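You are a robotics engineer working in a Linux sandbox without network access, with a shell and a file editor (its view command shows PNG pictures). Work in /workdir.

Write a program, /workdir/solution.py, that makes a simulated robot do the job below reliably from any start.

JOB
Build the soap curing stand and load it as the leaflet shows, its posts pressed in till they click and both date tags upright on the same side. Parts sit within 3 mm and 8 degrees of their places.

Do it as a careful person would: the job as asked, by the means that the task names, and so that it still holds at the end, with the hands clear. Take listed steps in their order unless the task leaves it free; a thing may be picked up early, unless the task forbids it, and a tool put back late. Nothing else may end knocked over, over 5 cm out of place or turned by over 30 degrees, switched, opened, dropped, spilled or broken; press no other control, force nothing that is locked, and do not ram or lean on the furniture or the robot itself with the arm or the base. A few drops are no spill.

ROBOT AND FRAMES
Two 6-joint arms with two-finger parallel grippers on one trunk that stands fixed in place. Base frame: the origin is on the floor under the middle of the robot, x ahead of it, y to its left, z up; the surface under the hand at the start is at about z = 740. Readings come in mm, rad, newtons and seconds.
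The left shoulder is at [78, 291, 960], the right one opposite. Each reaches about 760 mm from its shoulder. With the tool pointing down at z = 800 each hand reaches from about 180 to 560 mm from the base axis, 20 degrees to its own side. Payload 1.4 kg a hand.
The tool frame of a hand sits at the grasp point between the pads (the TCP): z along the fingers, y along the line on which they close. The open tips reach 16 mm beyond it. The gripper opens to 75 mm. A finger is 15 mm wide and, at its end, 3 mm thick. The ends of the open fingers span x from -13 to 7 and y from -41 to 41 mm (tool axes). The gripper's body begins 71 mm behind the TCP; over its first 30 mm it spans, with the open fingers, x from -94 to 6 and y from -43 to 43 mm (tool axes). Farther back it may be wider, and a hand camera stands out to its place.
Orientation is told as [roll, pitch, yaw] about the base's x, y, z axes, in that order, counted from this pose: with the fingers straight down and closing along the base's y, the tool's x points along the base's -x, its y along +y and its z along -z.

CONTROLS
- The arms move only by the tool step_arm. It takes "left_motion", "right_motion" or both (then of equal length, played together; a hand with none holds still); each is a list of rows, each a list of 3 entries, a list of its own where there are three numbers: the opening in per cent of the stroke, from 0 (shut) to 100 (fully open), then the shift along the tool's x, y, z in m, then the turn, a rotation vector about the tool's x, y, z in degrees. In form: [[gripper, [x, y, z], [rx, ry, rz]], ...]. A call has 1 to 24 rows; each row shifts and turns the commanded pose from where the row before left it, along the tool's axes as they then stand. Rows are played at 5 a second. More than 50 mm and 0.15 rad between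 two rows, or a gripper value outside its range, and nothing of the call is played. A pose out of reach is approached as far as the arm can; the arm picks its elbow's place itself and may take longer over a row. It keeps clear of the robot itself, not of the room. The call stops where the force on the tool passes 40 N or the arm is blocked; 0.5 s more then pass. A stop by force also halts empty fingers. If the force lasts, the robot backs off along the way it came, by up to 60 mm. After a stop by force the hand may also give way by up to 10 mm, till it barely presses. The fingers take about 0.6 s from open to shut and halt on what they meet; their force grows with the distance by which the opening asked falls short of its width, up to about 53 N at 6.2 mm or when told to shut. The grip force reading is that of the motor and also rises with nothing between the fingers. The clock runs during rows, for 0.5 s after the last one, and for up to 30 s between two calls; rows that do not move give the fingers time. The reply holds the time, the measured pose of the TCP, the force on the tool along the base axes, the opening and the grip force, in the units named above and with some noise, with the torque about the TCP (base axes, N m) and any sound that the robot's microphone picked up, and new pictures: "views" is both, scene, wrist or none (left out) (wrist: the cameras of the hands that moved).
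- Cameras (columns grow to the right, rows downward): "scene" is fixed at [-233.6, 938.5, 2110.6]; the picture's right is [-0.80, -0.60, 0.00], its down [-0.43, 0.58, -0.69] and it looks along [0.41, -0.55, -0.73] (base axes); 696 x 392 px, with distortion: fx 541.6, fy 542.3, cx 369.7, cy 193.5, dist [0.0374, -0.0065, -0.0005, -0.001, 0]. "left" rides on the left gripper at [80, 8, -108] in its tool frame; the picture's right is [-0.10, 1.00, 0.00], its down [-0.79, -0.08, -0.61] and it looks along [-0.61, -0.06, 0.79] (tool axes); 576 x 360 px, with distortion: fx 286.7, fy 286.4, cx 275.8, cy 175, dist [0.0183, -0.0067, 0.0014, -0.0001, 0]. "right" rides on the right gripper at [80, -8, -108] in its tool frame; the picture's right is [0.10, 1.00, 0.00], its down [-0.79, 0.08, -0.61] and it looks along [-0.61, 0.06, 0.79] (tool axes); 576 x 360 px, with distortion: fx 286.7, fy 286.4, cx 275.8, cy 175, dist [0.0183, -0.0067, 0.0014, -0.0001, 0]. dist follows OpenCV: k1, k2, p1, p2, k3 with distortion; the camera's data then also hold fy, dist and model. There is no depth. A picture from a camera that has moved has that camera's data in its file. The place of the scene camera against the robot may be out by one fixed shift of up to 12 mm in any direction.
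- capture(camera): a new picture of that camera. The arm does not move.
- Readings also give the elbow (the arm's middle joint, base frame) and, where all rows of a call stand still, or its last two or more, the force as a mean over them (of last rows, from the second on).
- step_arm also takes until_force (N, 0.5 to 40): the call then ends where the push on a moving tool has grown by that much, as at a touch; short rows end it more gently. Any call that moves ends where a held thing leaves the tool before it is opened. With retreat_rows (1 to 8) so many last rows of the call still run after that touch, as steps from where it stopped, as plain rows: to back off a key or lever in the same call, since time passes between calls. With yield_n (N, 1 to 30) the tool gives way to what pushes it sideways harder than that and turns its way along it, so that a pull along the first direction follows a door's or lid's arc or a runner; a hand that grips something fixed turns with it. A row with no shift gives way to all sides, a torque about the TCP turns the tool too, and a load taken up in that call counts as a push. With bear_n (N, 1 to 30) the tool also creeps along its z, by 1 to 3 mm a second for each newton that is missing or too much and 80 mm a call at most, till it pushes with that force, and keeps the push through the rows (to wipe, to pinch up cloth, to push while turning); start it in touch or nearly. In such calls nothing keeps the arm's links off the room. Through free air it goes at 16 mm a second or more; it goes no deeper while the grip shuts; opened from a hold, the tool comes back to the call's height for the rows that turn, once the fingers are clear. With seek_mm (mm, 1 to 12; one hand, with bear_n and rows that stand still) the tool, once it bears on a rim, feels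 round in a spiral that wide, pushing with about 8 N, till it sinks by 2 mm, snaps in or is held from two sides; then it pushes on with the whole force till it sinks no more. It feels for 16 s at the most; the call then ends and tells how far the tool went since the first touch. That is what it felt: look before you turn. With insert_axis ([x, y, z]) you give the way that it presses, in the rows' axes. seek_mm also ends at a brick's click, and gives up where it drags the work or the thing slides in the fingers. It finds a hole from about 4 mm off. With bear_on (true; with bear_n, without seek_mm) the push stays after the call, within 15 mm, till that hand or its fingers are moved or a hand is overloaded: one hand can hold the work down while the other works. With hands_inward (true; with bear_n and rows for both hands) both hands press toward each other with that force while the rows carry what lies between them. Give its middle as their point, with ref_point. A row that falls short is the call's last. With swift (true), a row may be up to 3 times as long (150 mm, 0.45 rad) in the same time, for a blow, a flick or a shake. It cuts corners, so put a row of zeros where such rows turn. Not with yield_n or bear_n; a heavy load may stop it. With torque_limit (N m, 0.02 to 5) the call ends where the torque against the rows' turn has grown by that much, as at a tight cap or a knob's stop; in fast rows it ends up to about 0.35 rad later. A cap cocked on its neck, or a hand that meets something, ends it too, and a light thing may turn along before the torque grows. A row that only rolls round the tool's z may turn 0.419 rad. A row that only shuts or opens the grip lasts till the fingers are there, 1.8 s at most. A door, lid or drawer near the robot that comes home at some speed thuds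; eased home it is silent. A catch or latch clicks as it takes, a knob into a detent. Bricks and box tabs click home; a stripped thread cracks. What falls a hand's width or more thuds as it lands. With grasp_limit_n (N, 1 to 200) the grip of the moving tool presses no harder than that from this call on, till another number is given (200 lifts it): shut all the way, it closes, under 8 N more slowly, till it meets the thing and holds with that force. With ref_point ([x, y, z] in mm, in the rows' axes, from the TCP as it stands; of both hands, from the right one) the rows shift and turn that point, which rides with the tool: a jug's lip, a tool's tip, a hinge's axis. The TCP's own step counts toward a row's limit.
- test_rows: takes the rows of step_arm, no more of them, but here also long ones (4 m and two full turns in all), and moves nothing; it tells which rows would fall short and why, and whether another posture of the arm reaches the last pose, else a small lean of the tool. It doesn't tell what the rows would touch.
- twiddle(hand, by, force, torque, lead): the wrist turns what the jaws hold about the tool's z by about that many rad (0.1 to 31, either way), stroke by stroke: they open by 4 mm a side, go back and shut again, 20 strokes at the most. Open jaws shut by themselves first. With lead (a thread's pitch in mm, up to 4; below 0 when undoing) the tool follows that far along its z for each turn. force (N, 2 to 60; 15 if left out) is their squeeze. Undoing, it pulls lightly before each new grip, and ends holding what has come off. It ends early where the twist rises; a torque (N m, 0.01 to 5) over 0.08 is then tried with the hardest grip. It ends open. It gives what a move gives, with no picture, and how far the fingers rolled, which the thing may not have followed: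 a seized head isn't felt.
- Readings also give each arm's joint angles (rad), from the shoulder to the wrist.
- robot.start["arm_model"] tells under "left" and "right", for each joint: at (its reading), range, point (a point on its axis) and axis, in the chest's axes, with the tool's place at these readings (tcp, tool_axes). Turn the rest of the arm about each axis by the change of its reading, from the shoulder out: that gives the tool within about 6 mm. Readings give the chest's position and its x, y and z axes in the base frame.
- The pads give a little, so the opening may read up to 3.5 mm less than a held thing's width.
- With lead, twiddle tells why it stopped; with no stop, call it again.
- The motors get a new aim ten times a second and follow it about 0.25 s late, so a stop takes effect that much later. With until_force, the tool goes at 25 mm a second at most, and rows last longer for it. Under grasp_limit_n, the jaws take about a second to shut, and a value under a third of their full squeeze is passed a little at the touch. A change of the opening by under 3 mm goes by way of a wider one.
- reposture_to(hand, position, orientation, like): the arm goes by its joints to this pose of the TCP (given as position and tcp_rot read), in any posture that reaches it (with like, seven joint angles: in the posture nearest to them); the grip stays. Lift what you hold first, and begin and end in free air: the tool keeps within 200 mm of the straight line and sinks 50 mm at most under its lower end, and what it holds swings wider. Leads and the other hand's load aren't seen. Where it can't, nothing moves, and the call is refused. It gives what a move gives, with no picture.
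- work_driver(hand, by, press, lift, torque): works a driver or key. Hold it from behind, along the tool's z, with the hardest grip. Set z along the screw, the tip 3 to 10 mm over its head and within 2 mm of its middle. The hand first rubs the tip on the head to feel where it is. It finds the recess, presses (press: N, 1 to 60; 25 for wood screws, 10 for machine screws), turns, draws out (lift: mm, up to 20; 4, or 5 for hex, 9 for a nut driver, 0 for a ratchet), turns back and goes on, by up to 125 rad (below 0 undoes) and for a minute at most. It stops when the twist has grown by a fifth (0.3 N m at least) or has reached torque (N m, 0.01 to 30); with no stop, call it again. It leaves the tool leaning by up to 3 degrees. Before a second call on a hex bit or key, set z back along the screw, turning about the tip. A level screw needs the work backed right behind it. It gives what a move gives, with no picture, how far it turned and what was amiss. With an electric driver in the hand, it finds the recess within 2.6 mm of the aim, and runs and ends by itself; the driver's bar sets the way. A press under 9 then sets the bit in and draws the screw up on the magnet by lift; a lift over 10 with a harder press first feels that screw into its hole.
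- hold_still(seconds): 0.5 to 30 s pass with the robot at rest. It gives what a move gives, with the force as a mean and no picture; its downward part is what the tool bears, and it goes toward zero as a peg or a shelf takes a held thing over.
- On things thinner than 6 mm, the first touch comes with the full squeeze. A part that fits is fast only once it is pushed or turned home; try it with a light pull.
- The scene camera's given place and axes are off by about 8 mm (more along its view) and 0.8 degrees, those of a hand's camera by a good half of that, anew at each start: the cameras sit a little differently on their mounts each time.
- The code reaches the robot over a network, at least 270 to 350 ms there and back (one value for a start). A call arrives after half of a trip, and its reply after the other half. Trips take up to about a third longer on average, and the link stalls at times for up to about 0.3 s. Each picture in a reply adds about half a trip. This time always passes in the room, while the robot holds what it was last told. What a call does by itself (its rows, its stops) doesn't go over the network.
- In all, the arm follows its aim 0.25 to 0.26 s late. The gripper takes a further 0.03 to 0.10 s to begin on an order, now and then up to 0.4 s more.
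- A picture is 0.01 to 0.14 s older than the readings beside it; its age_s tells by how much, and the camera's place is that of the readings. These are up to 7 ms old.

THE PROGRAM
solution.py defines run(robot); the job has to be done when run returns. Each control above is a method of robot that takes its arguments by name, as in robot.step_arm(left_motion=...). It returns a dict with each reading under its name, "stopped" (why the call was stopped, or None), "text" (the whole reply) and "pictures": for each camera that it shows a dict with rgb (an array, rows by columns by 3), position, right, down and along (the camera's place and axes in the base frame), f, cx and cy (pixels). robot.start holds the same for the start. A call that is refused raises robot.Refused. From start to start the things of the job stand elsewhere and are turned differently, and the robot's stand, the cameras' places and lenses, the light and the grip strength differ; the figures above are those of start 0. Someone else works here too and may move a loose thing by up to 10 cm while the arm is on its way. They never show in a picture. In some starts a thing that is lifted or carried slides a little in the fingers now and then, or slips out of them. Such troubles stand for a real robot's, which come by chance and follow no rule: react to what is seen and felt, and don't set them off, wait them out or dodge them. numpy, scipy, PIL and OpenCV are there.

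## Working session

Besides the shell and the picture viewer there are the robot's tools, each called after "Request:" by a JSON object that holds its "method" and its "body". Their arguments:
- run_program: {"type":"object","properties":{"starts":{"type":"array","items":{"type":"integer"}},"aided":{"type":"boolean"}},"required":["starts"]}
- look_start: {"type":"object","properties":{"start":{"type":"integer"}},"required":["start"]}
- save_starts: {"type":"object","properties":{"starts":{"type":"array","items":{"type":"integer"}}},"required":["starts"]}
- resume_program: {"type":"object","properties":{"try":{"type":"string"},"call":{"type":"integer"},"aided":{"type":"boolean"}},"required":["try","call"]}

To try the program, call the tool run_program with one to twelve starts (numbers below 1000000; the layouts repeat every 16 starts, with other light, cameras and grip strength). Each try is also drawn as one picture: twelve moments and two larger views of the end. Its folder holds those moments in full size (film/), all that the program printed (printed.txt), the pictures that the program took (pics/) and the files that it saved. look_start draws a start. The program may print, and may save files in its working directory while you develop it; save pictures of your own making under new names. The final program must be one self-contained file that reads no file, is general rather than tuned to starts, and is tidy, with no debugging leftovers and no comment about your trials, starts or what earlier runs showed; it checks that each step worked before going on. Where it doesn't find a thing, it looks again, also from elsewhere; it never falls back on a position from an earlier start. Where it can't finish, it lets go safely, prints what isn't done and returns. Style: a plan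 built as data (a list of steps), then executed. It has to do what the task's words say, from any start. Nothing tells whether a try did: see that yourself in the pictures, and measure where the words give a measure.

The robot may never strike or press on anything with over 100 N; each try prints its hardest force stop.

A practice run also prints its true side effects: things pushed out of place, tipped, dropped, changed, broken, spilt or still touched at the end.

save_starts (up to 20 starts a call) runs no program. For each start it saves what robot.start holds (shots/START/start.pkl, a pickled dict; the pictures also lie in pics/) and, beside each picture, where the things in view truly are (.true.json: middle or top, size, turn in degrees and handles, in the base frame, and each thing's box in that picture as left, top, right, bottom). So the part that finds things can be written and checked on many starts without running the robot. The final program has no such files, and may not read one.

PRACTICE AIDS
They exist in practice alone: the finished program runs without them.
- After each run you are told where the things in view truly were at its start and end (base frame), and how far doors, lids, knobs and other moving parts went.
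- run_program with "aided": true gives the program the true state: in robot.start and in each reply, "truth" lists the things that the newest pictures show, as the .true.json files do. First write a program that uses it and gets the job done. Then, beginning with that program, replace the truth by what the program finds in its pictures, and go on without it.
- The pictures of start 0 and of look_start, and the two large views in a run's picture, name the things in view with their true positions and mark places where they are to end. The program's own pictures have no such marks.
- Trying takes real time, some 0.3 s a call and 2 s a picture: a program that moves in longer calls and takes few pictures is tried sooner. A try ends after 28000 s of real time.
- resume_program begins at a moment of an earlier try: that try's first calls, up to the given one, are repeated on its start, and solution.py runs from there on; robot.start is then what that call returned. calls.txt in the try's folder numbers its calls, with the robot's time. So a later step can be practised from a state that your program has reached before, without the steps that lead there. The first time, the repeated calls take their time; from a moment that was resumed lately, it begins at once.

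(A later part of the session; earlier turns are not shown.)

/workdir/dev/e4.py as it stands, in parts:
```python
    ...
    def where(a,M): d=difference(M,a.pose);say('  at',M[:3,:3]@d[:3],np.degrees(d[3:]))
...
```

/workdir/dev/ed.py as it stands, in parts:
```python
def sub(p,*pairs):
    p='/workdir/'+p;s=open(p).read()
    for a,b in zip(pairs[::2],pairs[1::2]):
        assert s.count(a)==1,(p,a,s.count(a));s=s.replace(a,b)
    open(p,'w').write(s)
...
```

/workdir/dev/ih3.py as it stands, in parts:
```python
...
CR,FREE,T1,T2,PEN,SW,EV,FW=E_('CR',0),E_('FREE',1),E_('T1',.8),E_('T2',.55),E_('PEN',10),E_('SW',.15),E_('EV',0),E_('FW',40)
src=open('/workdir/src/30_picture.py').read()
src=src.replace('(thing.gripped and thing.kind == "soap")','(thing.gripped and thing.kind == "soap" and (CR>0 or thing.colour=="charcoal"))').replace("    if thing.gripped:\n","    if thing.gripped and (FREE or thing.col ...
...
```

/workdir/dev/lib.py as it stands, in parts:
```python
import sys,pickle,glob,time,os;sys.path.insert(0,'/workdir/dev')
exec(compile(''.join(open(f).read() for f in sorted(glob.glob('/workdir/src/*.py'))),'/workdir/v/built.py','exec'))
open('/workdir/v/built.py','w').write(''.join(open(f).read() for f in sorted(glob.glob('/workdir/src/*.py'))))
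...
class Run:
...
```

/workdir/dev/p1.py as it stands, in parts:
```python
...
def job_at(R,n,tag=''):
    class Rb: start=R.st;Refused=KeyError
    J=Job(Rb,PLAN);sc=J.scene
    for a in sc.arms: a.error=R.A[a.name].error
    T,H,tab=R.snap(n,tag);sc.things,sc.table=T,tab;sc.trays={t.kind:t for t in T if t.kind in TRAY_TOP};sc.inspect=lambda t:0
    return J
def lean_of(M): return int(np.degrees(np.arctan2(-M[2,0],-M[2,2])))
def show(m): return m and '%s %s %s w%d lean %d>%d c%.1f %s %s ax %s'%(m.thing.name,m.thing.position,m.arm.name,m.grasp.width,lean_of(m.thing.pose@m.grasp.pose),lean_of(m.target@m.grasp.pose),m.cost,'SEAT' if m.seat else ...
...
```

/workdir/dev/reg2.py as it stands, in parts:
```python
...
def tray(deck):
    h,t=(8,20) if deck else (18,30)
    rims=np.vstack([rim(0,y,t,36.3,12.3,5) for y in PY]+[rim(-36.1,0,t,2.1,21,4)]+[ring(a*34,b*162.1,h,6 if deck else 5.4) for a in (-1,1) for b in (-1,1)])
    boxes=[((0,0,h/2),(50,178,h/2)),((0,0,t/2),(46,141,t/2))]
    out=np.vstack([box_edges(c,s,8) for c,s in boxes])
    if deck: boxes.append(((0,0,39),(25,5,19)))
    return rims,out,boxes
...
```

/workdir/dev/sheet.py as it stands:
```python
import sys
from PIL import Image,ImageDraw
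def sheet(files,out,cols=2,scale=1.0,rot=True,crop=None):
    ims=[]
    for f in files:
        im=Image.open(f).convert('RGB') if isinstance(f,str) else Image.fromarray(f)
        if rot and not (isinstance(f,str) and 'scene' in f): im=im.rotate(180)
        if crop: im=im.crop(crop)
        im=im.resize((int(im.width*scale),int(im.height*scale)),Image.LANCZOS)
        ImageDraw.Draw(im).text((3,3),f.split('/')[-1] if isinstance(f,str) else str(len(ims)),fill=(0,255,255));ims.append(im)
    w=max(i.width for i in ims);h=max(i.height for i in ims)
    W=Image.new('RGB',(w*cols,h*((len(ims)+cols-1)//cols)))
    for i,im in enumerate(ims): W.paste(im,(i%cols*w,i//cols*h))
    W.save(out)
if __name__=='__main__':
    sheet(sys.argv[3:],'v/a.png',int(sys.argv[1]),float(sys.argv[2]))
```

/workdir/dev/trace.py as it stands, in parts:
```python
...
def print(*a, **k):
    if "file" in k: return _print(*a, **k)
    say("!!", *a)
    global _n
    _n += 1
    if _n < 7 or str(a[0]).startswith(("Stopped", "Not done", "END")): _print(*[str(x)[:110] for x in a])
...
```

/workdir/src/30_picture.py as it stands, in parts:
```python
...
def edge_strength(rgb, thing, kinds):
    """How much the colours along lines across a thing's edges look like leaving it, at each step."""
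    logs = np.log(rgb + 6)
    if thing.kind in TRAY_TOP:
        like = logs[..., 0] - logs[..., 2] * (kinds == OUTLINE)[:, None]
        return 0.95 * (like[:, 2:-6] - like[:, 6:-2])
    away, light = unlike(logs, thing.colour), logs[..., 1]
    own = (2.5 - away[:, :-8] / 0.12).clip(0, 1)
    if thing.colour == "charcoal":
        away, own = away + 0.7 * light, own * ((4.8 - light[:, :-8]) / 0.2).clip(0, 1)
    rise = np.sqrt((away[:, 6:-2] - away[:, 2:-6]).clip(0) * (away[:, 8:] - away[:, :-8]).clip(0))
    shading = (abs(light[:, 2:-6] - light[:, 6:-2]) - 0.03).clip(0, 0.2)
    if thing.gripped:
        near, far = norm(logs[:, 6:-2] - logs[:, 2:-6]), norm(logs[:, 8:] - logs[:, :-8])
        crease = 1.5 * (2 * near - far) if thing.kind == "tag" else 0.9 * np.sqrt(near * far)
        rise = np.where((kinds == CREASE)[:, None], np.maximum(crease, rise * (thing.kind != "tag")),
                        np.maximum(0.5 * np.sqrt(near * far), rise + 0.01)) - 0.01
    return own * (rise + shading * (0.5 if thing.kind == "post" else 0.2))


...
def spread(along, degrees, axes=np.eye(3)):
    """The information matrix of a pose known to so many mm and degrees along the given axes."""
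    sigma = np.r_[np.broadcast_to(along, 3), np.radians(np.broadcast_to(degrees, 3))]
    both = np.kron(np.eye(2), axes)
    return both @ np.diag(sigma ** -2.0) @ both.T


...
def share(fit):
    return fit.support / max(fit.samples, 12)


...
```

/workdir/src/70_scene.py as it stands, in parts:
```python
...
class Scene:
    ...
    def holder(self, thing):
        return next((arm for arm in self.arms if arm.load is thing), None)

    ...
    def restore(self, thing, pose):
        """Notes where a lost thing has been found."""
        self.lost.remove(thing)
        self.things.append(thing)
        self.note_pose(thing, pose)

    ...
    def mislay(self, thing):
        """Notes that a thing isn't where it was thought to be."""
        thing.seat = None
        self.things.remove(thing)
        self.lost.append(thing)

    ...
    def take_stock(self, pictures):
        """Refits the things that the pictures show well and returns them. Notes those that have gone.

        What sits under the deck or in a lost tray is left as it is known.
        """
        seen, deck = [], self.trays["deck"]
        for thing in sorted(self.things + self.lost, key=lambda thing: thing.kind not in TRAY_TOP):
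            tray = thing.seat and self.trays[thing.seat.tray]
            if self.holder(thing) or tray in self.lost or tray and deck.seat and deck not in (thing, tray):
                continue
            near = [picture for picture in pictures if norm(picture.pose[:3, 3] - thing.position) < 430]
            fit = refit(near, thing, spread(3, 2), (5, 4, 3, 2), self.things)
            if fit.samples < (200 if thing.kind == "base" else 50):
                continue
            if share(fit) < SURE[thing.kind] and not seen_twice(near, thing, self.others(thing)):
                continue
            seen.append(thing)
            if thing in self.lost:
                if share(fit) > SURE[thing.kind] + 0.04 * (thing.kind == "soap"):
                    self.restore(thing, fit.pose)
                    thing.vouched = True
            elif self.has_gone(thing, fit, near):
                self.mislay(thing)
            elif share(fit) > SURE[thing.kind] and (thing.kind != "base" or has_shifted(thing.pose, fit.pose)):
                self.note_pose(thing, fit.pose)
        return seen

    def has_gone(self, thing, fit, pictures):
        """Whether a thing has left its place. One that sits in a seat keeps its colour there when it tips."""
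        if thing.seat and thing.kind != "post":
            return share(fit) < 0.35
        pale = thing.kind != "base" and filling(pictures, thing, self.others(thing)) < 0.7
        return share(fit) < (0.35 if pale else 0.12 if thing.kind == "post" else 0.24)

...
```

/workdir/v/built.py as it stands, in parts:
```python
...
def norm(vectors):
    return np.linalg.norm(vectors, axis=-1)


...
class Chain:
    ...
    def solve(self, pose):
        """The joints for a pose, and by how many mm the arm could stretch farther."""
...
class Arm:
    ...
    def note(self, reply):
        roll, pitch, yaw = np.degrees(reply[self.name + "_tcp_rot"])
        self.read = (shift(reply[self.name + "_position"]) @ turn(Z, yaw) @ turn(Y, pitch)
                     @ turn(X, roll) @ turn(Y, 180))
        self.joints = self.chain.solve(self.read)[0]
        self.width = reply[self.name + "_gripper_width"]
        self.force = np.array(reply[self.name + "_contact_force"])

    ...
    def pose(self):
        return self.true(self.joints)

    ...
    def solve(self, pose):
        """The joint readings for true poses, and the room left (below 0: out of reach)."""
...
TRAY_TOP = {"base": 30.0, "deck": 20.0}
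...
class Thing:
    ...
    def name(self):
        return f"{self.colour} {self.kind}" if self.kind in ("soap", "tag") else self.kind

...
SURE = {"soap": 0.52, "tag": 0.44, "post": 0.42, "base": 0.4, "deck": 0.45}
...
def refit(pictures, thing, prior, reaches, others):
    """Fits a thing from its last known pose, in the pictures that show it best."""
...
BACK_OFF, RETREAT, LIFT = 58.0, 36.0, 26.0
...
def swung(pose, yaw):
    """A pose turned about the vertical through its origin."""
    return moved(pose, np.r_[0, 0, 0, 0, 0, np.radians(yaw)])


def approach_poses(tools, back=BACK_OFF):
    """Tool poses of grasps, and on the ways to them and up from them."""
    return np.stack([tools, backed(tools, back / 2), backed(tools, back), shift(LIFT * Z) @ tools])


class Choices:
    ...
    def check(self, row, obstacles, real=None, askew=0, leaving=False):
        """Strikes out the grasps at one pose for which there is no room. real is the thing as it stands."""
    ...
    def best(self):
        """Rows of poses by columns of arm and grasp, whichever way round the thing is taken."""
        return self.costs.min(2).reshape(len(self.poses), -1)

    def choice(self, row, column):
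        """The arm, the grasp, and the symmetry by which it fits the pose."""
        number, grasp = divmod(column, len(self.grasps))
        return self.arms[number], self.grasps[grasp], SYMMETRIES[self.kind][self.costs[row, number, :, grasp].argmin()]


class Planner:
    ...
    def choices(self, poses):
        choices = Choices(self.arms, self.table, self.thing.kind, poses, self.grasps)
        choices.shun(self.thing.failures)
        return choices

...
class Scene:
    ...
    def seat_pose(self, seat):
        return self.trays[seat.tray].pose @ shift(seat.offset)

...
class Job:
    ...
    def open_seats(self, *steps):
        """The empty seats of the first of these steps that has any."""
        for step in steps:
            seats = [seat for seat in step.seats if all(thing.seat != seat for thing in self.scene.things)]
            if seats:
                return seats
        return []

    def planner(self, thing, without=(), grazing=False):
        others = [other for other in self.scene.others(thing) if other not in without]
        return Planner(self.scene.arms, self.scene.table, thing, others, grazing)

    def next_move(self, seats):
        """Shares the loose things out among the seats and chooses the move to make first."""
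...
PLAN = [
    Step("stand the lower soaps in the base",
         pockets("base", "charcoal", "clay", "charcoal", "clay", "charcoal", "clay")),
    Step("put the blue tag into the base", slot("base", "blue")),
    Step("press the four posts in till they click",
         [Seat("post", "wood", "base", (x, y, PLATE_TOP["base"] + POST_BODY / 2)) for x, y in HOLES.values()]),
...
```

```bash
cd /workdir/dev; cat > e1.py <<'E'
from ed import *
sub('src/30_picture.py','''    return own * (rise + shading * (0.5 if thing.kind == "post" else 0.2))
''','''    before_wood = thing.kind == "post" or thing.kind == "tag" and thing.seat
    return own * (rise + shading * (0.5 if before_wood else 0.2))
''')
sub('src/70_scene.py','''            if self.holder(thing) or tray in self.lost or tray and deck.seat and deck not in (thing, tray):
                continue
''','''            covered = tray and deck not in (thing, tray) and (deck.seat or deck in self.lost)
            if self.holder(thing) or tray in self.lost or covered:
                continue
''','''            seen.append(thing)
            if thing in self.lost:
''','''            seen.append(thing)
            if thing.kind in TRAY_TOP and share(fit) < SURE[thing.kind] and self.shows_load(thing, near):
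                if thing in self.lost:
                    self.restore(thing, thing.pose)
                    thing.vouched = True
            elif thing in self.lost:
''','''    def has_gone(self, thing, fit, pictures):
''','''    def shows_load(self, tray, pictures):
        """Whether the pictures show soaps in their places on a tray. They hide many of its own edges."""
        fits = [refit(pictures, soap, spread(2, 2), (4, 3, 2), self.things) for soap in self.things
                if soap.kind == "soap" and soap.seat and tray.kind in ("base", soap.seat.tray)]
        return sum(fit.samples > 30 and share(fit) > SURE["soap"] for fit in fits) > 1

    def has_gone(self, thing, fit, pictures):
''')
E
cat ed.py; python e1.py; cat > w16.py <<'E'
from p1 import *
R=Run('028_start74')
for n,ns in ((467,(465,467)),(474,(469,472,474)),(481,(476,478,481)),(488,(483,485,488)),(511,(505,507,511))):
    J=job_at(R,467,'stock');sc=J.scene;P=[R.pic(m) for m in ns]
    if n>480: sc.mislay(sc.trays['deck'])
    t0=time.time();seen=sc.take_stock(P);print(n,[(t.name[:6],bool(t.seat)) for t in seen],[t.name for t in sc.lost],round(time.time()-t0,1))
E
timeout 300 python w16.py; ls ../runs/028_start74 | head -20; sed -n 196,216p ../runs/028_start74/calls.txt | cut -c1-330
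```

```text
def sub(p,*pairs):
    p='/workdir/'+p;s=open(p).read()
    for a,b in zip(pairs[::2],pairs[1::2]):
        assert s.count(a)==1,(p,a,s.count(a));s=s.replace(a,b)
    open(p,'w').write(s)
def between(p,a,b,new):
    p='/workdir/'+p;s=open(p).read();i=s.index(a);j=s.index(b,i) if b else len(s);open(p,'w').write(s[:i]+new+s[j:])
467 [('base', False), ('deck', True), ('honey ', True), ('honey ', True), ('honey ', True), ('rose s', True), ('rose s', True), ('rose s', True), ('orange', True)] [] 0.2
474 [('deck', True), ('honey ', True), ('honey ', True), ('honey ', True), ('rose s', True), ('rose s', True), ('rose s', True), ('orange', True)] [] 0.2
481 [('base', False), ('deck', True), ('honey ', True), ('honey ', True), ('honey ', True), ('rose s', True), ('rose s', True), ('rose s', True), ('orange', True)] [] 0.2
488 [('base', False), ('deck', True), ('honey ', True), ('honey ', True), ('honey ', True), ('rose s', True), ('rose s', True), ('rose s', True), ('orange', True)] [] 0.3
511 [('deck', True), ('honey ', True), ('honey ', True), ('rose s', True), ('rose s', True), ('rose s', True), ('orange', True)] [] 0.2
calls.txt
film
film.png
log.pkl
log.txt
pics
printed.txt
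solution.py
state.pkl
196 459.3 s step_arm
197 461.7 s step_arm
198 462.0 s capture
199 465.5 s step_arm
200 466.8 s step_arm
201 468.2 s step_arm
202 469.9 s step_arm
203 471.2 s step_arm
204 472.8 s step_arm
205 473.2 s capture
206 476.4 s step_arm
207 477.9 s step_arm
208 479.9 s step_arm
209 481.7 s step_arm
210 483.4 s step_arm
211 485.4 s step_arm
212 487.1 s step_arm
213 488.5 s step_arm
214 489.8 s step_arm
215 491.6 s step_arm
216 492.0 s capture
```

```bash
cd /workdir/dev; cat > w17.py <<'E'
from ld import *
R=Run('028_start74');a=R.A['left']
for n in range(196,216):
    k,arg,r=R.L[n]
    if k=='step_arm':
        a.note(r);rows=arg['left_motion']
        print(n,len(rows),'sum',np.array([x[1] for x in rows]).sum(0)*1000,'turn',np.array([x[2] for x in rows]).sum(0),'room %.1f'%a.solve(a.pose)[1],'J',a.joints,'lean',int(np.degrees(np.arctan2(-a.pose[2,0],-a.pose[2,2]))),(r['stopped'] or '')[60:330])
print(R.L[207][2]['text'])
E
timeout 100 python w17.py; grep -n "MOVE post" ../runs/028_start74/log.txt; grep -c "passed its limit at 40" ../runs/02[2-8]*/log.txt | grep -v ":0"; K=3 C=2 timeout 100 python ld.py 028_start74 198 205
```

```text
196 24 sum [ -5.37 -24.97  44.27] turn [ 0.55 -0.08  0.68] room 5.8 J [0.29 1.05 0.63 0.98 1.58 0.11] lean 23 
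197 8 sum [ 2.12 -0.17 29.81] turn [0. 0. 0.] room 3.0 J [0.29 1.14 0.57 0.95 1.58 0.11] lean 23 
199 11 sum [ 4.86  2.54 14.26] turn [-0.73  1.32 -0.11] room -2.1 J [0.28 1.24 0.41 1.01 1.59 0.12] lean 22 
200 2 sum [ 3.92  0.97 -0.55] turn [-0.2   0.82  0.17] room -0.8 J [0.28 1.23 0.46 1.01 1.59 0.12] lean 20 
201 4 sum [-5.52 -0.83 -2.43] turn [ 0.12 -0.96  0.09] room -1.4 J [0.28 1.24 0.44 1.02 1.59 0.12] lean 21 ts limit at 40 N (the readings are from after the stop); the commanded pose is now the measured one
202 2 sum [-4.28 -1.06 -2.79] turn [-0.01 -0.84  0.29] room -0.9 J [0.28 1.24 0.46 1.01 1.59 0.12] lean 20 ts limit at 40 N (the readings are from after the stop); the commanded pose is now the measured one
203 2 sum [1.15 0.09 2.54] turn [-0.  0.  0.] room -0.2 J [0.28 1.22 0.48 0.99 1.59 0.12] lean 21 
204 4 sum [2.05 0.15 4.54] turn [-0.  0.  0.] room 0.5 J [0.28 1.21 0.5  0.97 1.59 0.12] lean 21 
206 10 sum [ -5.64  -0.41 -12.67] turn [-0.    0.01  0.  ] room -1.3 J [0.28 1.23 0.44 1.02 1.59 0.12] lean 21 
207 12 sum [-2.77  0.27  4.26] turn [ 0.25 -0.28  0.22] room -0.3 J [0.28 1.23 0.48 1.02 1.59 0.12] lean 20 ts limit at 40 N (the readings are from after the stop); the commanded pose is now the measured one
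208 16 sum [-11.54  -0.59  -1.52] turn [ 0.43 -1.78  0.17] room -1.2 J [0.28 1.24 0.45 1.01 1.59 0.12] lean 21 ts limit at 40 N (the readings are from after the stop); the commanded pose is now the measured one
209 12 sum [-5.34  0.   -0.84] turn [ 0.31 -0.58  0.13] room -1.2 J [0.28 1.24 0.45 1.01 1.59 0.12] lean 21 ts limit at 40 N (the readings are from after the stop); the commanded pose is now the measured one
210 12 sum [-5.16 -0.11 -1.58] turn [ 0.34 -0.52  0.18] room -0.8 J [0.28 1.23 0.46 0.99 1.59 0.12] lean 22 ts limit at 40 N (the readings are from after the stop); the commanded pose is now the measured one
211 6 sum [3.65 0.28 7.53] turn [-0.  0.  0.] room 1.1 J [0.28 1.21 0.52 0.94 1.59 0.12] lean 22 
212 4 sum [2.19 0.17 4.48] turn [-0.  0.  0.] room 2.1 J [0.28 1.21 0.55 0.92 1.59 0.12] lean 22 
213 3 sum [2.19 0.17 4.48] turn [-0.  0.  0.] room 2.9 J [0.28 1.2  0.57 0.91 1.59 0.12] lean 22 
214 1 sum [0. 0. 0.] turn [0. 0. 0.] room 3.4 J [0.28 1.2  0.58 0.89 1.59 0.12] lean 22 
215 5 sum [ -9.29  -1.28 -34.67] turn [ 0.    0.02 -0.  ] room 1.7 J [0.29 1.15 0.54 0.97 1.59 0.12] lean 23 
time_s: 477.9
left_position: [614.0, 136.0, 839.0]
left_tcp_rot: [-0.033, -0.421, -0.157]
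left_contact_force: [5.9, -2.1, -0.9]
left_ft_torque: [0.01, 0.06, -0.03]
left_gripper_width: 16.7
left_finger_force: 47.9
left_joint angles: [0.284, 1.229, 0.0, 0.473, 1.019, 1.59, 0.115]
left_elbow: [319.3, 225.4, 1049.5]
right_position: [246.8, -438.8, 1020.5]
right_tcp_rot: [-0.005, -0.211, -0.449]
right_contact_force: [0.6, 0.6, 0.5]
right_ft_torque: [-0.01, -0.02, 0.01]
right_gripper_width: 0.2
right_finger_force: 43.0
right_joint angles: [-0.628, -0.164, 0.0, 1.798, 1.299, 1.539, -0.176]
right_elbow: [40.3, -286.3, 1221.3]
left joints allow a turn about the tool's z of: [2.094, -1.92]
chest position: [0.0, 0.1, 960.1]
chest axes: [[1.0, 0.0, 0.0], [0.0, 1.0, 0.0], [0.0, 0.0, 1.0]]
stops so far: 3, the hardest at 40 N
stopped in row 4 (left hand): the force on the tool passed its limit at 40 N (the readings are from after the stop); the commanded pose is now the measured one
278:MOVE post [397.  363.9 802.4] left w18 lean 22>22 askew 0 cost 1.0 SEAT [618.7 139.3 805. ]
321:MOVE post [397.  207.3 802.5] right w18 lean 37>37 askew 0 cost 1.8 SEAT [ 618.8 -184.9  805. ]
350:MOVE post [397.  311.7 803.2] left w18 lean 14>14 askew 0 cost 0.5 SEAT [550.7 139.3 805. ]
380:MOVE post [396.8 259.3 803. ] right w18 lean 44>45 askew 0 cost 2.5 SEAT [ 550.8 -184.9  805. ]
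../runs/025_start58/log.txt:1
../runs/028_start74/log.txt:6
198 [619.75 135.46 835.53] tilt 2 true None base ([586.0, -22.0, 761.0], -90.0)
205 [620.97 137.86 816.09] tilt 0 true None base ([586.0, -22.0, 761.0], -90.0)
```

```bash
cd /workdir; cat src/60_planner.py
```

```text
# -------------------------------------------------------------------------------- grasps

Grasp = namedtuple("Grasp", "pose width cost")
Move = namedtuple("Move", "cost thing arm grasp askew target seat")
BACK_OFF, RETREAT, LIFT = 58.0, 36.0, 26.0
REGRASP_COST, SWITCH_COST, ASKEW_COST = 3.5, 0.4, 0.09
# The cost of putting a post in with the hand between the camera and the hole.
BLIND_COST = 6.5
# Fingers that close askew to a soap by so many degrees turn it square to themselves.
ASKEW = np.array([0, -10, 10, -20, 20, -30, 30, -40, 40])
# Degrees by which a tag leans in its slot, how far it then stays above its place, and the cost.
TAG_TILTS = ((0, 0, 0), (4.5, 0, 0.3), (9, 5, 1.0), (12, 6.5, 2.0))
# The fingers pass the opening that is asked by so much when they let go.
OVERSHOOT = 7.0
# A nearly stretched arm is too unsteady for a grip that fills the whole stroke.
STEADY_ROOM = 14.0
# A thing set down with its middle more than so high above the mat may topple, which costs so much.
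SHAKY = {"soap": (27, 0.7), "tag": (10, 8.0)}
# How far below its origin the foot of a thing is.
FOOT = {"soap": 25, "tag": 20, "post": 53, "deck": 0}
# The points of the hand that may be lowest, as balls in the tool frame. The first two are the fingertips' corners.
HAND_CORNERS = np.array([(7.5, 0, 16, 0), (-7, 0, 16, 0), (-94, 0, -71, 8), (87, 0, -117, 23)])


def fan(closing, angles, width, cost, point, back):
    """Grasps that close along one axis of a thing and come at a point from several angles."""
    for angle in angles:
        approach = carry(turn(closing, angle), X if closing[2] else -Z)
        pose = shift(point - approach * back)
        pose[:3, :3] = np.c_[np.cross(closing, approach), closing, approach]
        yield Grasp(pose, width, cost)


def soap_grasps(closing, cost):
    """Grasps over the middle of a soap, just inside its skin and, for a far reach, at a corner."""
    for pose, width, _ in fan(closing, np.arange(0, 180, 7.5), 2 * SOAP_HALF @ closing, cost, 0 * Z, 0):
        approach = pose[:3, 2]
        skin = max(15, np.min(SOAP_HALF / (abs(approach) + 1e-6)) - 5)
        corner = np.sign(approach.round(1)) * (SOAP_HALF - 9)
        for back, more in ((13 * approach, 0), (skin * approach, 0.3), (corner + 16 * approach, 1.5)):
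            yield Grasp(shift(-back) @ pose, width, cost + more)


def post_grasps(height):
    """Grasps of a post at a height above its middle. Those that keep its foot in view cost less."""
    for grasp in fan(Y, np.arange(-52.5, 53, 7.5), 18, 0, height * Z, 2):
        x, _, z = carry(inverse(grasp.pose), -FOOT["post"] * Z)
        yield grasp._replace(cost=max(0, 18 - np.degrees(np.arctan2(80 - x, 108 + z))) / 8)


def low_grasps(closing, angles, width, point, depth):
    """Grasps of a thing that lies with its x axis upright. The lowest corner of the fingertips is depth below a point."""
    for grasp in fan(closing, angles, width, 1.2, 0 * Z, 0):
        down, tips = np.sign(grasp.pose[0, 2]) * X, carry(grasp.pose, HAND_CORNERS[:2, :3])
        yield grasp._replace(pose=shift(point + depth * down - tips[(tips @ down).argmax()]) @ grasp.pose)


GRASPS = {"soap": [*soap_grasps(X, 0.7), *soap_grasps(Y, 0), *soap_grasps(Z, 0.2)],
          "tag": [grasp for y in (-12, -6, 0, 6, 12) for grasp in fan(X, range(-45, 46, 5), 3, 0, 12 * Z + y * Y, 8)],
          "post": [*post_grasps(28), *post_grasps(12)],
          "deck": [grasp for side in (1, -1) for axis, most, width, cost in ((Y, 52.5, 10, 0), (X, 30, 50, 0.4))
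                   for grasp in fan(side * axis, np.arange(-most, most + 1, 7.5), width, cost, HANDLE + 5 * Z, 5)]}
GRASPS["tag"] += [*low_grasps(Y, (-105, -90, -75, 75, 90, 105), 40, 0 * Z, 1.5),
                  *low_grasps(Y, (-52, -45, -38, 38, 45, 52), 40, 8 * Z, 1.5),
                  *low_grasps(Z, (-15, 0, 15), 40, 0 * Z, 1.5), *low_grasps(-Z, (-15, 0, 15), 40, 0 * Z, 1.5)]
GRASPS["post"] += [grasp._replace(cost=cost) for height, depth, cost in ((16, 6.5, 1.2), (28, 3.5, 2.5), (-24, 5, 2.5))
                   for grasp in low_grasps(Y, np.outer((-1, 1), np.arange(37.5, 136, 7.5)).ravel(), 18, height * Z, depth)]
SYMMETRIES = {"soap": [np.eye(4)] + [turn(axis, 180) for axis in (X, Y, Z)], "tag": [np.eye(4), turn(Z, 180)],
              "post": [turn(Z, yaw) for yaw in range(0, 360, 10)], "deck": [np.eye(4)]}


def opening_for(width, askew):
    """An opening that just lets the fingers pass a thing, which may stand askew to them."""
    return min(STROKE, width + 10 + 1.3 * abs(askew))


def release_for(width):
    """An opening that just frees a thing."""
    return min(STROKE, width + (5 if width < 6 else 8))


def entries(kind, goal):
    """The poses in which a thing may be let go in its seat, and what they cost.

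    A tag may be left leaning in the top of its slot, from where it drops home.
    """
    if kind != "tag":
        return [(goal, 0)]
    return [(goal @ shift(-10 * Z) @ turn(Y, side * tilt) @ shift((10 + rise) * Z), cost)
            for tilt, rise, cost in TAG_TILTS for side in {1, -1 if tilt else 1}]


def cheapest(moves):
    return min(filter(None, moves), key=lambda move: move.cost, default=None)


def backed(tools, distance):
    """Tool poses moved back and up from grasps."""
    tools = tools.copy()
    tools[..., :3, 3] += distance * unit(Z - tools[..., :3, 2])
    return tools


def swung(pose, yaw):
    """A pose turned about the vertical through its origin."""
    return moved(pose, np.r_[0, 0, 0, 0, 0, np.radians(yaw)])


def approach_poses(tools, back=BACK_OFF):
    """Tool poses of grasps, and on the ways to them and up from them."""
    return np.stack([tools, backed(tools, back / 2), backed(tools, back), shift(LIFT * Z) @ tools])


class Choices:
    """What it costs each arm to take or leave a thing with each grasp, at several resting poses.

    Reach is worked out for all of them at once, the room round the hand only by check.
    """

    def __init__(self, arms, table, kind, poses, grasps):
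        self.arms, self.kind, self.poses = arms, kind, np.array(poses)
        self.grasps = grasps
        self.copies = np.array(SYMMETRIES[kind])[:, None] @ np.array([grasp.pose for grasp in self.grasps])
        self.costs = np.full((len(poses), len(arms)) + self.copies.shape[:2], np.inf, np.float32)
        self.checked = set()
        upward = np.einsum("pi,sgij->psgj", self.poses[:, 2, :3], self.copies[:, :, :3, :3])
        row, copy, grasp = np.nonzero((upward[..., 2] < -0.48) & (abs(upward[..., 1]) < 0.5))
        tools = self.poses[row] @ self.copies[copy, grasp]
        corners = HAND_CORNERS[:, :3] @ np.swapaxes(tools[:, :3, :3], 1, 2) + tools[:, None, :3, 3]
        tips_may_touch = (kind in ("tag", "post")) * np.array([5, 5, 0, 0])
        above = (corners[..., 2] - HAND_CORNERS[:, 3] - table.ground(corners) + tips_may_touch).min(1)
        lean = np.degrees(np.arctan2(-tools[:, 2, 0], -tools[:, 2, 2]))
        cost = np.array([each.cost for each in self.grasps])[grasp] + abs(lean - 18) / 90 + abs(tools[:, 2, 1]) + (abs(lean) > 56)
        for number, arm in enumerate(arms):
            room = arm.solve(tools)[1]
            self.costs[row, number, copy, grasp] = np.where((room > 0) & (above > 2),
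                                                            cost + (1 - room / 30).clip(0) ** 2, np.inf)

    def check(self, row, obstacles, real=None, askew=0, leaving=False):
        """Strikes out the grasps at one pose for which there is no room. real is the thing as it stands."""
        self.checked.add(row)
        itself = Obstacles([real or Thing(self.kind, "", self.poses[row])])
        widths = np.array([grasp.width for grasp in self.grasps])
        self.costs[row, ..., widths + bool(askew) * (10 + 0.7 * abs(askew)) > STROKE] = np.inf
        if askew:
            pads = (self.poses[row] @ self.copies @ (0, 0, 14, 1))[..., :3]
            self.costs[row, :, itself.gaps(pads) > -3] = np.inf
        for (arm, costs), width in itertools.product(zip(self.arms, self.costs[row]), set(widths)):
            some = np.isfinite(costs) & (widths == width)
            if some.any():
                joints, room = arm.solve(approach_poses(self.poses[row] @ self.copies[some],
                                                        RETREAT if leaving else BACK_OFF))
                balls = hand_balls(release_for(width) + OVERSHOOT if leaving else opening_for(width, askew))
                gap = obstacles.clearance(arm, joints.reshape(-1, 6), balls).reshape(room.shape).min(0)
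                shut = obstacles.clearance(arm, joints[0], hand_balls(width))
                own = itself.clearance(arm, joints[:3].reshape(-1, 6), balls).reshape(3, -1).min(0)
                steady = (room[0] > STEADY_ROOM) | (width < 65) | obstacles.grazing
                free = (room.min(0) > -3) & (np.minimum(gap, shut) > 2 * (not leaving)) & (own > 1.5)
                costs[some] += np.where(free & steady, (1.5 - gap / 6).clip(0), np.inf)

    def shun(self, failures):
        """Makes grasps dearer that are like those which have failed, given as arms and tool poses."""
        for arm, tool in failures:
            rows = np.nonzero(norm(self.poses[:, :3, 3] - tool[:3, 3]) < 60)[0]
            likeness = np.einsum("pij,sgjk,ik->psg", self.poses[rows, :3, :3], self.copies[..., :3, :3], tool[:3, :3])
            if arm in self.arms:
                self.costs[rows, self.arms.index(arm)] += 0.8 * np.exp(12 * (likeness - 3))

    def best(self):
        """Rows of poses by columns of arm and grasp, whichever way round the thing is taken."""
        return self.costs.min(2).reshape(len(self.poses), -1)

    def choice(self, row, column):
        """The arm, the grasp, and the symmetry by which it fits the pose."""
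        number, grasp = divmod(column, len(self.grasps))
        return self.arms[number], self.grasps[grasp], SYMMETRIES[self.kind][self.costs[row, number, :, grasp].argmin()]


class Planner:
    """Finds how to take one thing to a goal, if need be by setting it down on the way."""

    def __init__(self, arms, table, thing, others, grazing=False):
        self.table, self.thing = table, thing
        self.obstacles = Obstacles(others, table.fixtures + table.holders, grazing)
        self.holder = next((arm for arm in arms if arm.load is thing), None)
        self.askew = ASKEW if thing.kind == "soap" and not self.holder else ASKEW[:1]
        if self.holder:
            self.arms, self.grasps = [self.holder], [Grasp(inverse(self.holder.hold), self.holder.span, 0)]
            self.source = self.choices([thing.pose])
            self.source.costs[:], self.source.costs[0, 0, 0, 0], self.source.checked = np.inf, 0, {0}
        else:
            self.arms, self.grasps = arms, GRASPS[thing.kind]
            self.source = self.choices([swung(thing.pose, askew) for askew in self.askew])
            self.source.check(0, self.obstacles)

    def choices(self, poses):
        choices = Choices(self.arms, self.table, self.thing.kind, poses, self.grasps)
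        choices.shun(self.thing.failures)
        return choices

    def resting_poses(self, anyhow=False):
        """Poses in which the thing could be set down, on the freest spots of table and mat.

        With anyhow it is set down just as it is held, and left to topple.
        """
        table, thing = self.table, self.thing
        stances = STANCES[thing.kind][thing.kind == "post":]
        if anyhow:
            stance = shift(-thing.position) @ thing.pose
            stances = [(stance, 4 - carry(stance, surface_points(thing))[:, 2].min(), 360)]
        if thing.kind == "deck":
            spots = [thing.position] + [table.origin + (x, y, 0) for x in (-150, -138) for y in (-25, 0, 25)]
            return [level(np.r_[spot[:2], MAT_Z], yaw) for spot in spots for yaw in (0, 180)]
        grid = table.grid(15, MAT_Z + 14)
        raised_things = Obstacles(self.obstacles.things, table.holders + table.fixtures[2:])
        free = np.minimum(raised_things.gaps(grid, far=110.0), table.inside(grid, TABLE_X, TABLE_Y) + 10)
        distance = np.min([norm((grid - arm.chain.shoulder)[:, :2]) for arm in self.arms], 0)
        free[(abs(table.inside(grid, MAT_X, MAT_Y)) < 42) | (distance > 620) | (free < 40) | (grid[:, 0] < 270)] = 0
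        free[table.inside(grid, TABLE_X, TABLE_Y) < 70] = 0
        poses = []
        while free.max() > 0 and len(poses) < 1300:
            spot = grid[free.argmax()]
            free[norm(grid - spot) < 50] = 0
            for stance, height, _ in stances:
                poses += [level(np.r_[spot[:2], table.ground(spot) + height], yaw) @ stance
                          for yaw in range(0, 180 if thing.kind == "soap" else 360, 15)]
        return poses

    def check_stop(self, stops, row):
        """Strikes out a resting pose, or grasps at it, if other things are too near."""
        points = carry(stops.poses[row], surface_points(self.thing))
        points[:, 2] = np.maximum(points[:, 2], MAT_Z + 8)
        if self.obstacles.gaps(points).min() < 9:
            stops.costs[row] = np.inf
        stops.check(row, self.obstacles)

    def move_aside(self, places=(), anyhow=False):
        """The cheapest move that sets the thing down well away from some places, or None."""
        poses = [pose for pose in self.resting_poses(anyhow)
                 if all(norm(pose[:3, 3] - place) > 190 for place in places)]
        if not poses:
            return None
        stops = self.choices(poses)
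        extra = norm(stops.poses[:, :3, 3] - self.thing.position) / 400 + (abs(stops.poses[:, 2, 2]) < 0.5)
        while True:
            totals = stops.best() + self.source.best()[0] + extra[:, None]
            row, column = np.unravel_index(totals.argmin(), totals.shape)
            if not np.isfinite(totals.min()):
                return None
            if row in stops.checked:
                return self.joined(0, stops, row, column, totals.min())
            self.check_stop(stops, row)

    def drag_nearer(self):
        """A move that draws a soap or a fallen thing towards a shoulder, or at least into the open, or None.

        The shut fingertips bear on its top. A lying post would roll away.
        """
        thing, moves, upright = self.thing, [], abs(self.thing.pose[2, :3])
        if thing.kind != "soap" and thing.pose[2, 2] > 0.97 or thing.kind == "post" and upright[2] < 0.4:
            return None
        spots = carry(thing.pose, CORNERS * np.maximum(thing.shape.boxes[0][1] - 8 * (upright < upright.max()), 0))
        spots = np.unique(spots[spots[:, 2] > spots[:, 2].max() - 4].round(1), axis=0)
        turns = range(-60, 61, 15) if thing.kind == "soap" else range(-150, 181, 30)
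        for arm, turned, length in itertools.product(self.arms, turns, (35, 60)):
            facing = heading(thing.position - arm.chain.shoulder)
            way = carry(turn(Z, facing + turned), -length * X)
            swept = carry(thing.pose, surface_points(thing)) + np.linspace(way / 3, way + 25 * unit(way), 4)[:, None]
            swept[..., 2] = np.maximum(swept[..., 2], max(thing.position[2], MAT_Z) + 3)
            if self.obstacles.gaps(swept).min() < 4 or self.table.inside(swept, TABLE_X, TABLE_Y).min() < 10:
                continue
            tools = np.array([hand_pose(spot, facing + yaw, lean) @ shift(-FINGERTIP - Z) for spot in spots
                              for yaw in range(-45, 46, 15) for lean in (15, 30, 42, 51, 60)])
            poses = np.concatenate([approach_poses(tools)[:3], [shift(way * part) @ tools for part in (0.5, 1)]])
            joints, room = arm.solve(poses)
            gaps = self.obstacles.clearance(arm, joints.reshape(-1, 6), hand_balls(0)).reshape(room.shape).min(0)
            worth = np.minimum(gaps - 2, room.min(0)) + 2 * tools[:, 2, 2] ** 2
            if worth.max() > 0:
                grasp = Grasp(inverse(thing.pose) @ tools[worth.argmax()], 0, 0)
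                cost = -worth.max() - length * np.cos(np.radians(turned)) / 4
                moves.append(Move(cost, thing, arm, grasp, 0, shift(way) @ thing.pose, None))
        return cheapest(moves)

    def joined(self, first, stops, row, column, cost):
        arm, grasp, taken = self.source.choice(first, column)
        target = stops.poses[row] @ stops.choice(row, column)[2] @ inverse(taken)
        return Move(cost, self.thing, arm, grasp._replace(pose=taken @ grasp.pose), self.askew[first], target, None)

    def is_taken(self, goal):
        """Whether a loose thing lies where this one is to go."""
        loose = [other for other in self.obstacles.things if not other.seat and other.kind != "base"]
        return bool(loose) and Obstacles(loose).gaps(carry(goal, surface_points(self.thing))).min() < 1

    def move_to(self, seat, goal, active, direct):
        """The first move of the cheapest way to a seat whose pose is the goal, or None."""
        if self.is_taken(goal):
            return None
        moves = [(self.move_into(seat, pose, active, direct), cost) for pose, cost in entries(seat.kind, goal)]
        return cheapest(move._replace(cost=move.cost + cost) for move, cost in moves if move)

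    def move_into(self, seat, goal, active, direct):
        """The same for one pose in the seat. Stops on the way are checked only once they are chosen."""
        stops = self.choices([goal] + ([] if direct else self.resting_poses()))
        stops.check(0, self.obstacles, leaving=True)
        if seat.kind == "post":
            stops.costs[0] += BLIND_COST * ((goal @ stops.copies)[..., 2, 0] > 0.4)
        height, risk = SHAKY.get(self.thing.kind, (0, 0))
        tall = (stops.poses[:, 2, 3] > MAT_Z + height) * risk
        switch = np.repeat([SWITCH_COST * (arm is not active) for arm in self.arms], len(stops.grasps))
        costs = stops.best()
        while True:
            rest = np.r_[0, np.full(len(costs) - 1, np.inf)]
            for _ in range(0 if direct else 3):
                by_grasp = (costs + rest[:, None]).min(0)
                rest[1:] = (REGRASP_COST + tall + (costs + by_grasp).min(1))[1:]
            by_grasp = (costs + rest[:, None]).min(0)
            totals = self.source.best() + by_grasp + switch + ASKEW_COST * abs(self.askew)[:, None]
            first, column = np.unravel_index(totals.argmin(), totals.shape)
            if not np.isfinite(totals.min()):
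                return None
            if first not in self.source.checked:
                self.source.check(first, self.obstacles, self.thing, self.askew[first])
                continue
            rows = [(costs[:, column] + rest).argmin()]
            while rows[-1] and len(rows) < 5:
                rows.append((costs[:, (costs[rows[-1]] + by_grasp).argmin()] + rest).argmin())
            if stops.checked.issuperset(rows):
                move = self.joined(first, stops, rows[0], column, totals.min())
                return move._replace(seat=None if rows[0] else seat)
            for row in set(rows) - stops.checked:
                self.check_stop(stops, row)
                costs[row] = stops.costs[row].min(1).ravel()
```

```bash
cd /workdir/dev; cat > w18.py <<'E'
from p1 import *
import lib
src=open('/workdir/v/built.py').read()
cs=src[src.index('class Choices'):src.index('class Planner')]
def setc(on): exec(cs.replace('cost + (1 - room / 30).clip(0) ** 2','cost + (1 - room / 30).clip(0) ** 2'+(' + (1 - room / 9).clip(0)' if on else '')),lib.__dict__)
def rooms(m): return '%d/%d'%(m.arm.solve(swung(m.thing.pose,m.askew)@m.grasp.pose)[1],m.arm.solve(m.target@m.grasp.pose)[1])
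for d in sys.argv[1:]:
    R=Run(d);ch=0;tot=0
    for x in R.S:
        if x[1]!='move' or x[4]: continue
        J=job_at(R,x[0],'move');sc=J.scene
        sc.pressed={t.seat for t in sc.things if t.seat}
        seats=J.open_seats(*PLAN);res=[]
        for on in(0,1):
            setc(on)
            import __main__;__main__.Choices=lib.Choices
            try: m=J.next_move(seats)
            except Exception as e: m=None
            res.append(m)
        tot+=1
        if all(res) and (show(res[0])[:60].split(' c')[0]!=show(res[1])[:60].split(' c')[0] or rooms(res[0])!=rooms(res[1])):
            print(d,x[0],'\n   ',show(res[0])[:100],rooms(res[0]),'\n   ',show(res[1])[:100],rooms(res[1]),flush=True)
E
(timeout 560 python w18.py 028_start74 028_start65 > ../v/o1.txt 2>&1 &
timeout 560 python w18.py 028_start68 028_start73 > ../v/o2.txt 2>&1; wait); cat ../v/o1.txt ../v/o2.txt
```

```text
(no output)
```

```bash
cd /workdir; ls -la v/o1.txt v/o2.txt; pgrep -af python; grep -n "shows_load\|before_wood" src/*.py; grep -n "room / 30" src/60_planner.py
```

```text
-rw-r--r-- 1 agent agent 0 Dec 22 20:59 v/o1.txt
-rw-r--r-- 1 agent agent 0 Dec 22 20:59 v/o2.txt
src/30_picture.py:168:    before_wood = thing.kind == "post" or thing.kind == "tag" and thing.seat
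src/30_picture.py:169:    return own * (rise + shading * (0.5 if before_wood else 0.2))
src/70_scene.py:229:            if thing.kind in TRAY_TOP and share(fit) < SURE[thing.kind] and self.shows_load(thing, near):
src/70_scene.py:243:    def shows_load(self, tray, pictures):
137:                                                            cost + (1 - room / 30).clip(0) ** 2, np.inf)
```

```bash
cd /workdir/dev; cat > w19.py <<'E'
from p1 import *
R=Run('028_start74')
x=[x for x in R.S if x[1]=='move' and 185<x[0]<192][0];print(x[0],x[4])
J=job_at(R,x[0],'move');sc=J.scene
t=min([t for t in sc.things if t.kind=='post'],key=lambda t:norm(t.position-(397,364,802)))
seat=min(PLAN[2].seats,key=lambda s:norm(sc.seat_pose(s)[:3,3]-(618,139,805)))
pl=J.planner(t);st=pl.choices([sc.seat_pose(seat)]);st.check(0,pl.obstacles,leaving=True)
tot=(pl.source.best()[0]+st.best()[0]);a=sc.arms[1]
for col in np.argsort(tot)[:8]:
    arm,g,sym=st.choice(0,col);M=sc.seat_pose(seat)@sym@g.pose
    print(arm.name,round(float(tot[col]),2),'lean',lean_of(M),'z %.0f'%M[2,3],'room',arm.solve(approach_poses(M,RETREAT))[1],'gc %.2f'%g.cost)
E
timeout 200 python w19.py
```

```text
188 []
left 0.64 lean 22 z 819 room [8.11 7.72 6.69 2.41] gc 0.00
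left 0.78 lean 29 z 819 room [36.89 37.51 37.45 31.21] gc 0.26
left 1.29 lean -29 z 819 room [15.77 14.26 12.11 12.18] gc 0.00
left 1.3 lean -37 z 819 room [22.65 21.62 19.94 19.9 ] gc 0.00
left 1.32 lean -37 z 835 room [21.12 19.54 17.31 17.54] gc 0.00
left 1.36 lean -29 z 835 room [13.71 11.66  8.97  9.32] gc 0.00
left 1.42 lean 37 z 819 room [66.92 68.85 70.07 61.53] gc 0.49
left 1.43 lean -45 z 834 room [24.56 26.19 24.36 24.56] gc 0.00
```

```bash
cd /workdir/dev; cat > e2.py <<'E'
from ed import *
sub('src/60_planner.py','''                costs[some] += np.where(free & steady, (1.5 - gap / 6).clip(0), np.inf)
''','''                stretched = leaving * (0.7 - room.min(0) / 17).clip(0)
                costs[some] += np.where(free & steady, (1.5 - gap / 6).clip(0) + stretched, np.inf)
''')
E
python e2.py; timeout 200 python w19.py | head -4; grep -n "stopped on its way" -B8 -A8 ../runs/028_start65/log.txt | cut -c1-250; grep -n "does not go into" ../runs/028_start73/log.txt
```

```text
188 []
left 0.78 lean 29 z 819 room [36.89 37.51 37.45 31.21] gc 0.26
left 1.2 lean 22 z 819 room [8.11 7.72 6.69 2.41] gc 0.00
left 1.29 lean -29 z 819 room [15.77 14.26 12.11 12.18] gc 0.00
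570-  confirm rose soap [ 0.3  2.3 -0.   0.4 -0.2  0.3] share 0.75 n60
571-   #376 t762/605/78 r n14 until=18 [445.2 190.7 791.7] F [-4.  -4.   1.2] w 43.4 0.1  
572-   #377 t764/607/78 r n1 grasp=40 [446.2 192.2 792.7] F [-0.7 -1.2  1.6] w 21.8 32.7  
573-   #378 t766/609/78 r n4  [446.8 191.4 817.4] F [ 3.6  3.9 -1. ] w 9.4 0.1  
574-!! Trying again: the rose soap slipped out of the fingers
575-  MISLAY rose soap [456.2 221.4 797. ]
576-   #379 t767/610/78 r n10  [446.4 191.  816.3] F [ 0.8  1.  -0.3] w 0.1 42.2 stopped in row 1 (right hand): the held thing left the tool; the commanded pose is now the measured one 
577-   #380 t768/610/78 r n1  [445.9 191.4 816.6] F [-0.1 -0.6 -0.8] w 0.1 42.6  
578:!! Trying again: the arm was stopped on its way
579-   #381 t771/611/78 r n10  [338.9 168.1 909.2] F [-0.7 -2.1 -1.2] w 0.1 42.4  
580-   #382 picture right
581-   #383 t774/613/78 r n10  [407.8  96.6 910.4] F [2.5 2.7 1. ] w 0.1 42.1  
582-   #384 picture right
583-   #385 t779/616/78 r n19  [ 254.5 -441.  1017.7] F [ 1.2 -0.7  1.5] w 0.1 42.5  
584-   #386 t785/618/78 l n24  [453.8 210.7 962.5] F [-3.9  1.2 -1.1] w 0.0 41.9  
585-   #387 picture left
586-  STOCK [('deck', 'S'), ('rose s', 'S'), ('rose s', 'S'), ('rose s', 'L')]
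251:!! Trying again: the charcoal soap does not go into its place
```

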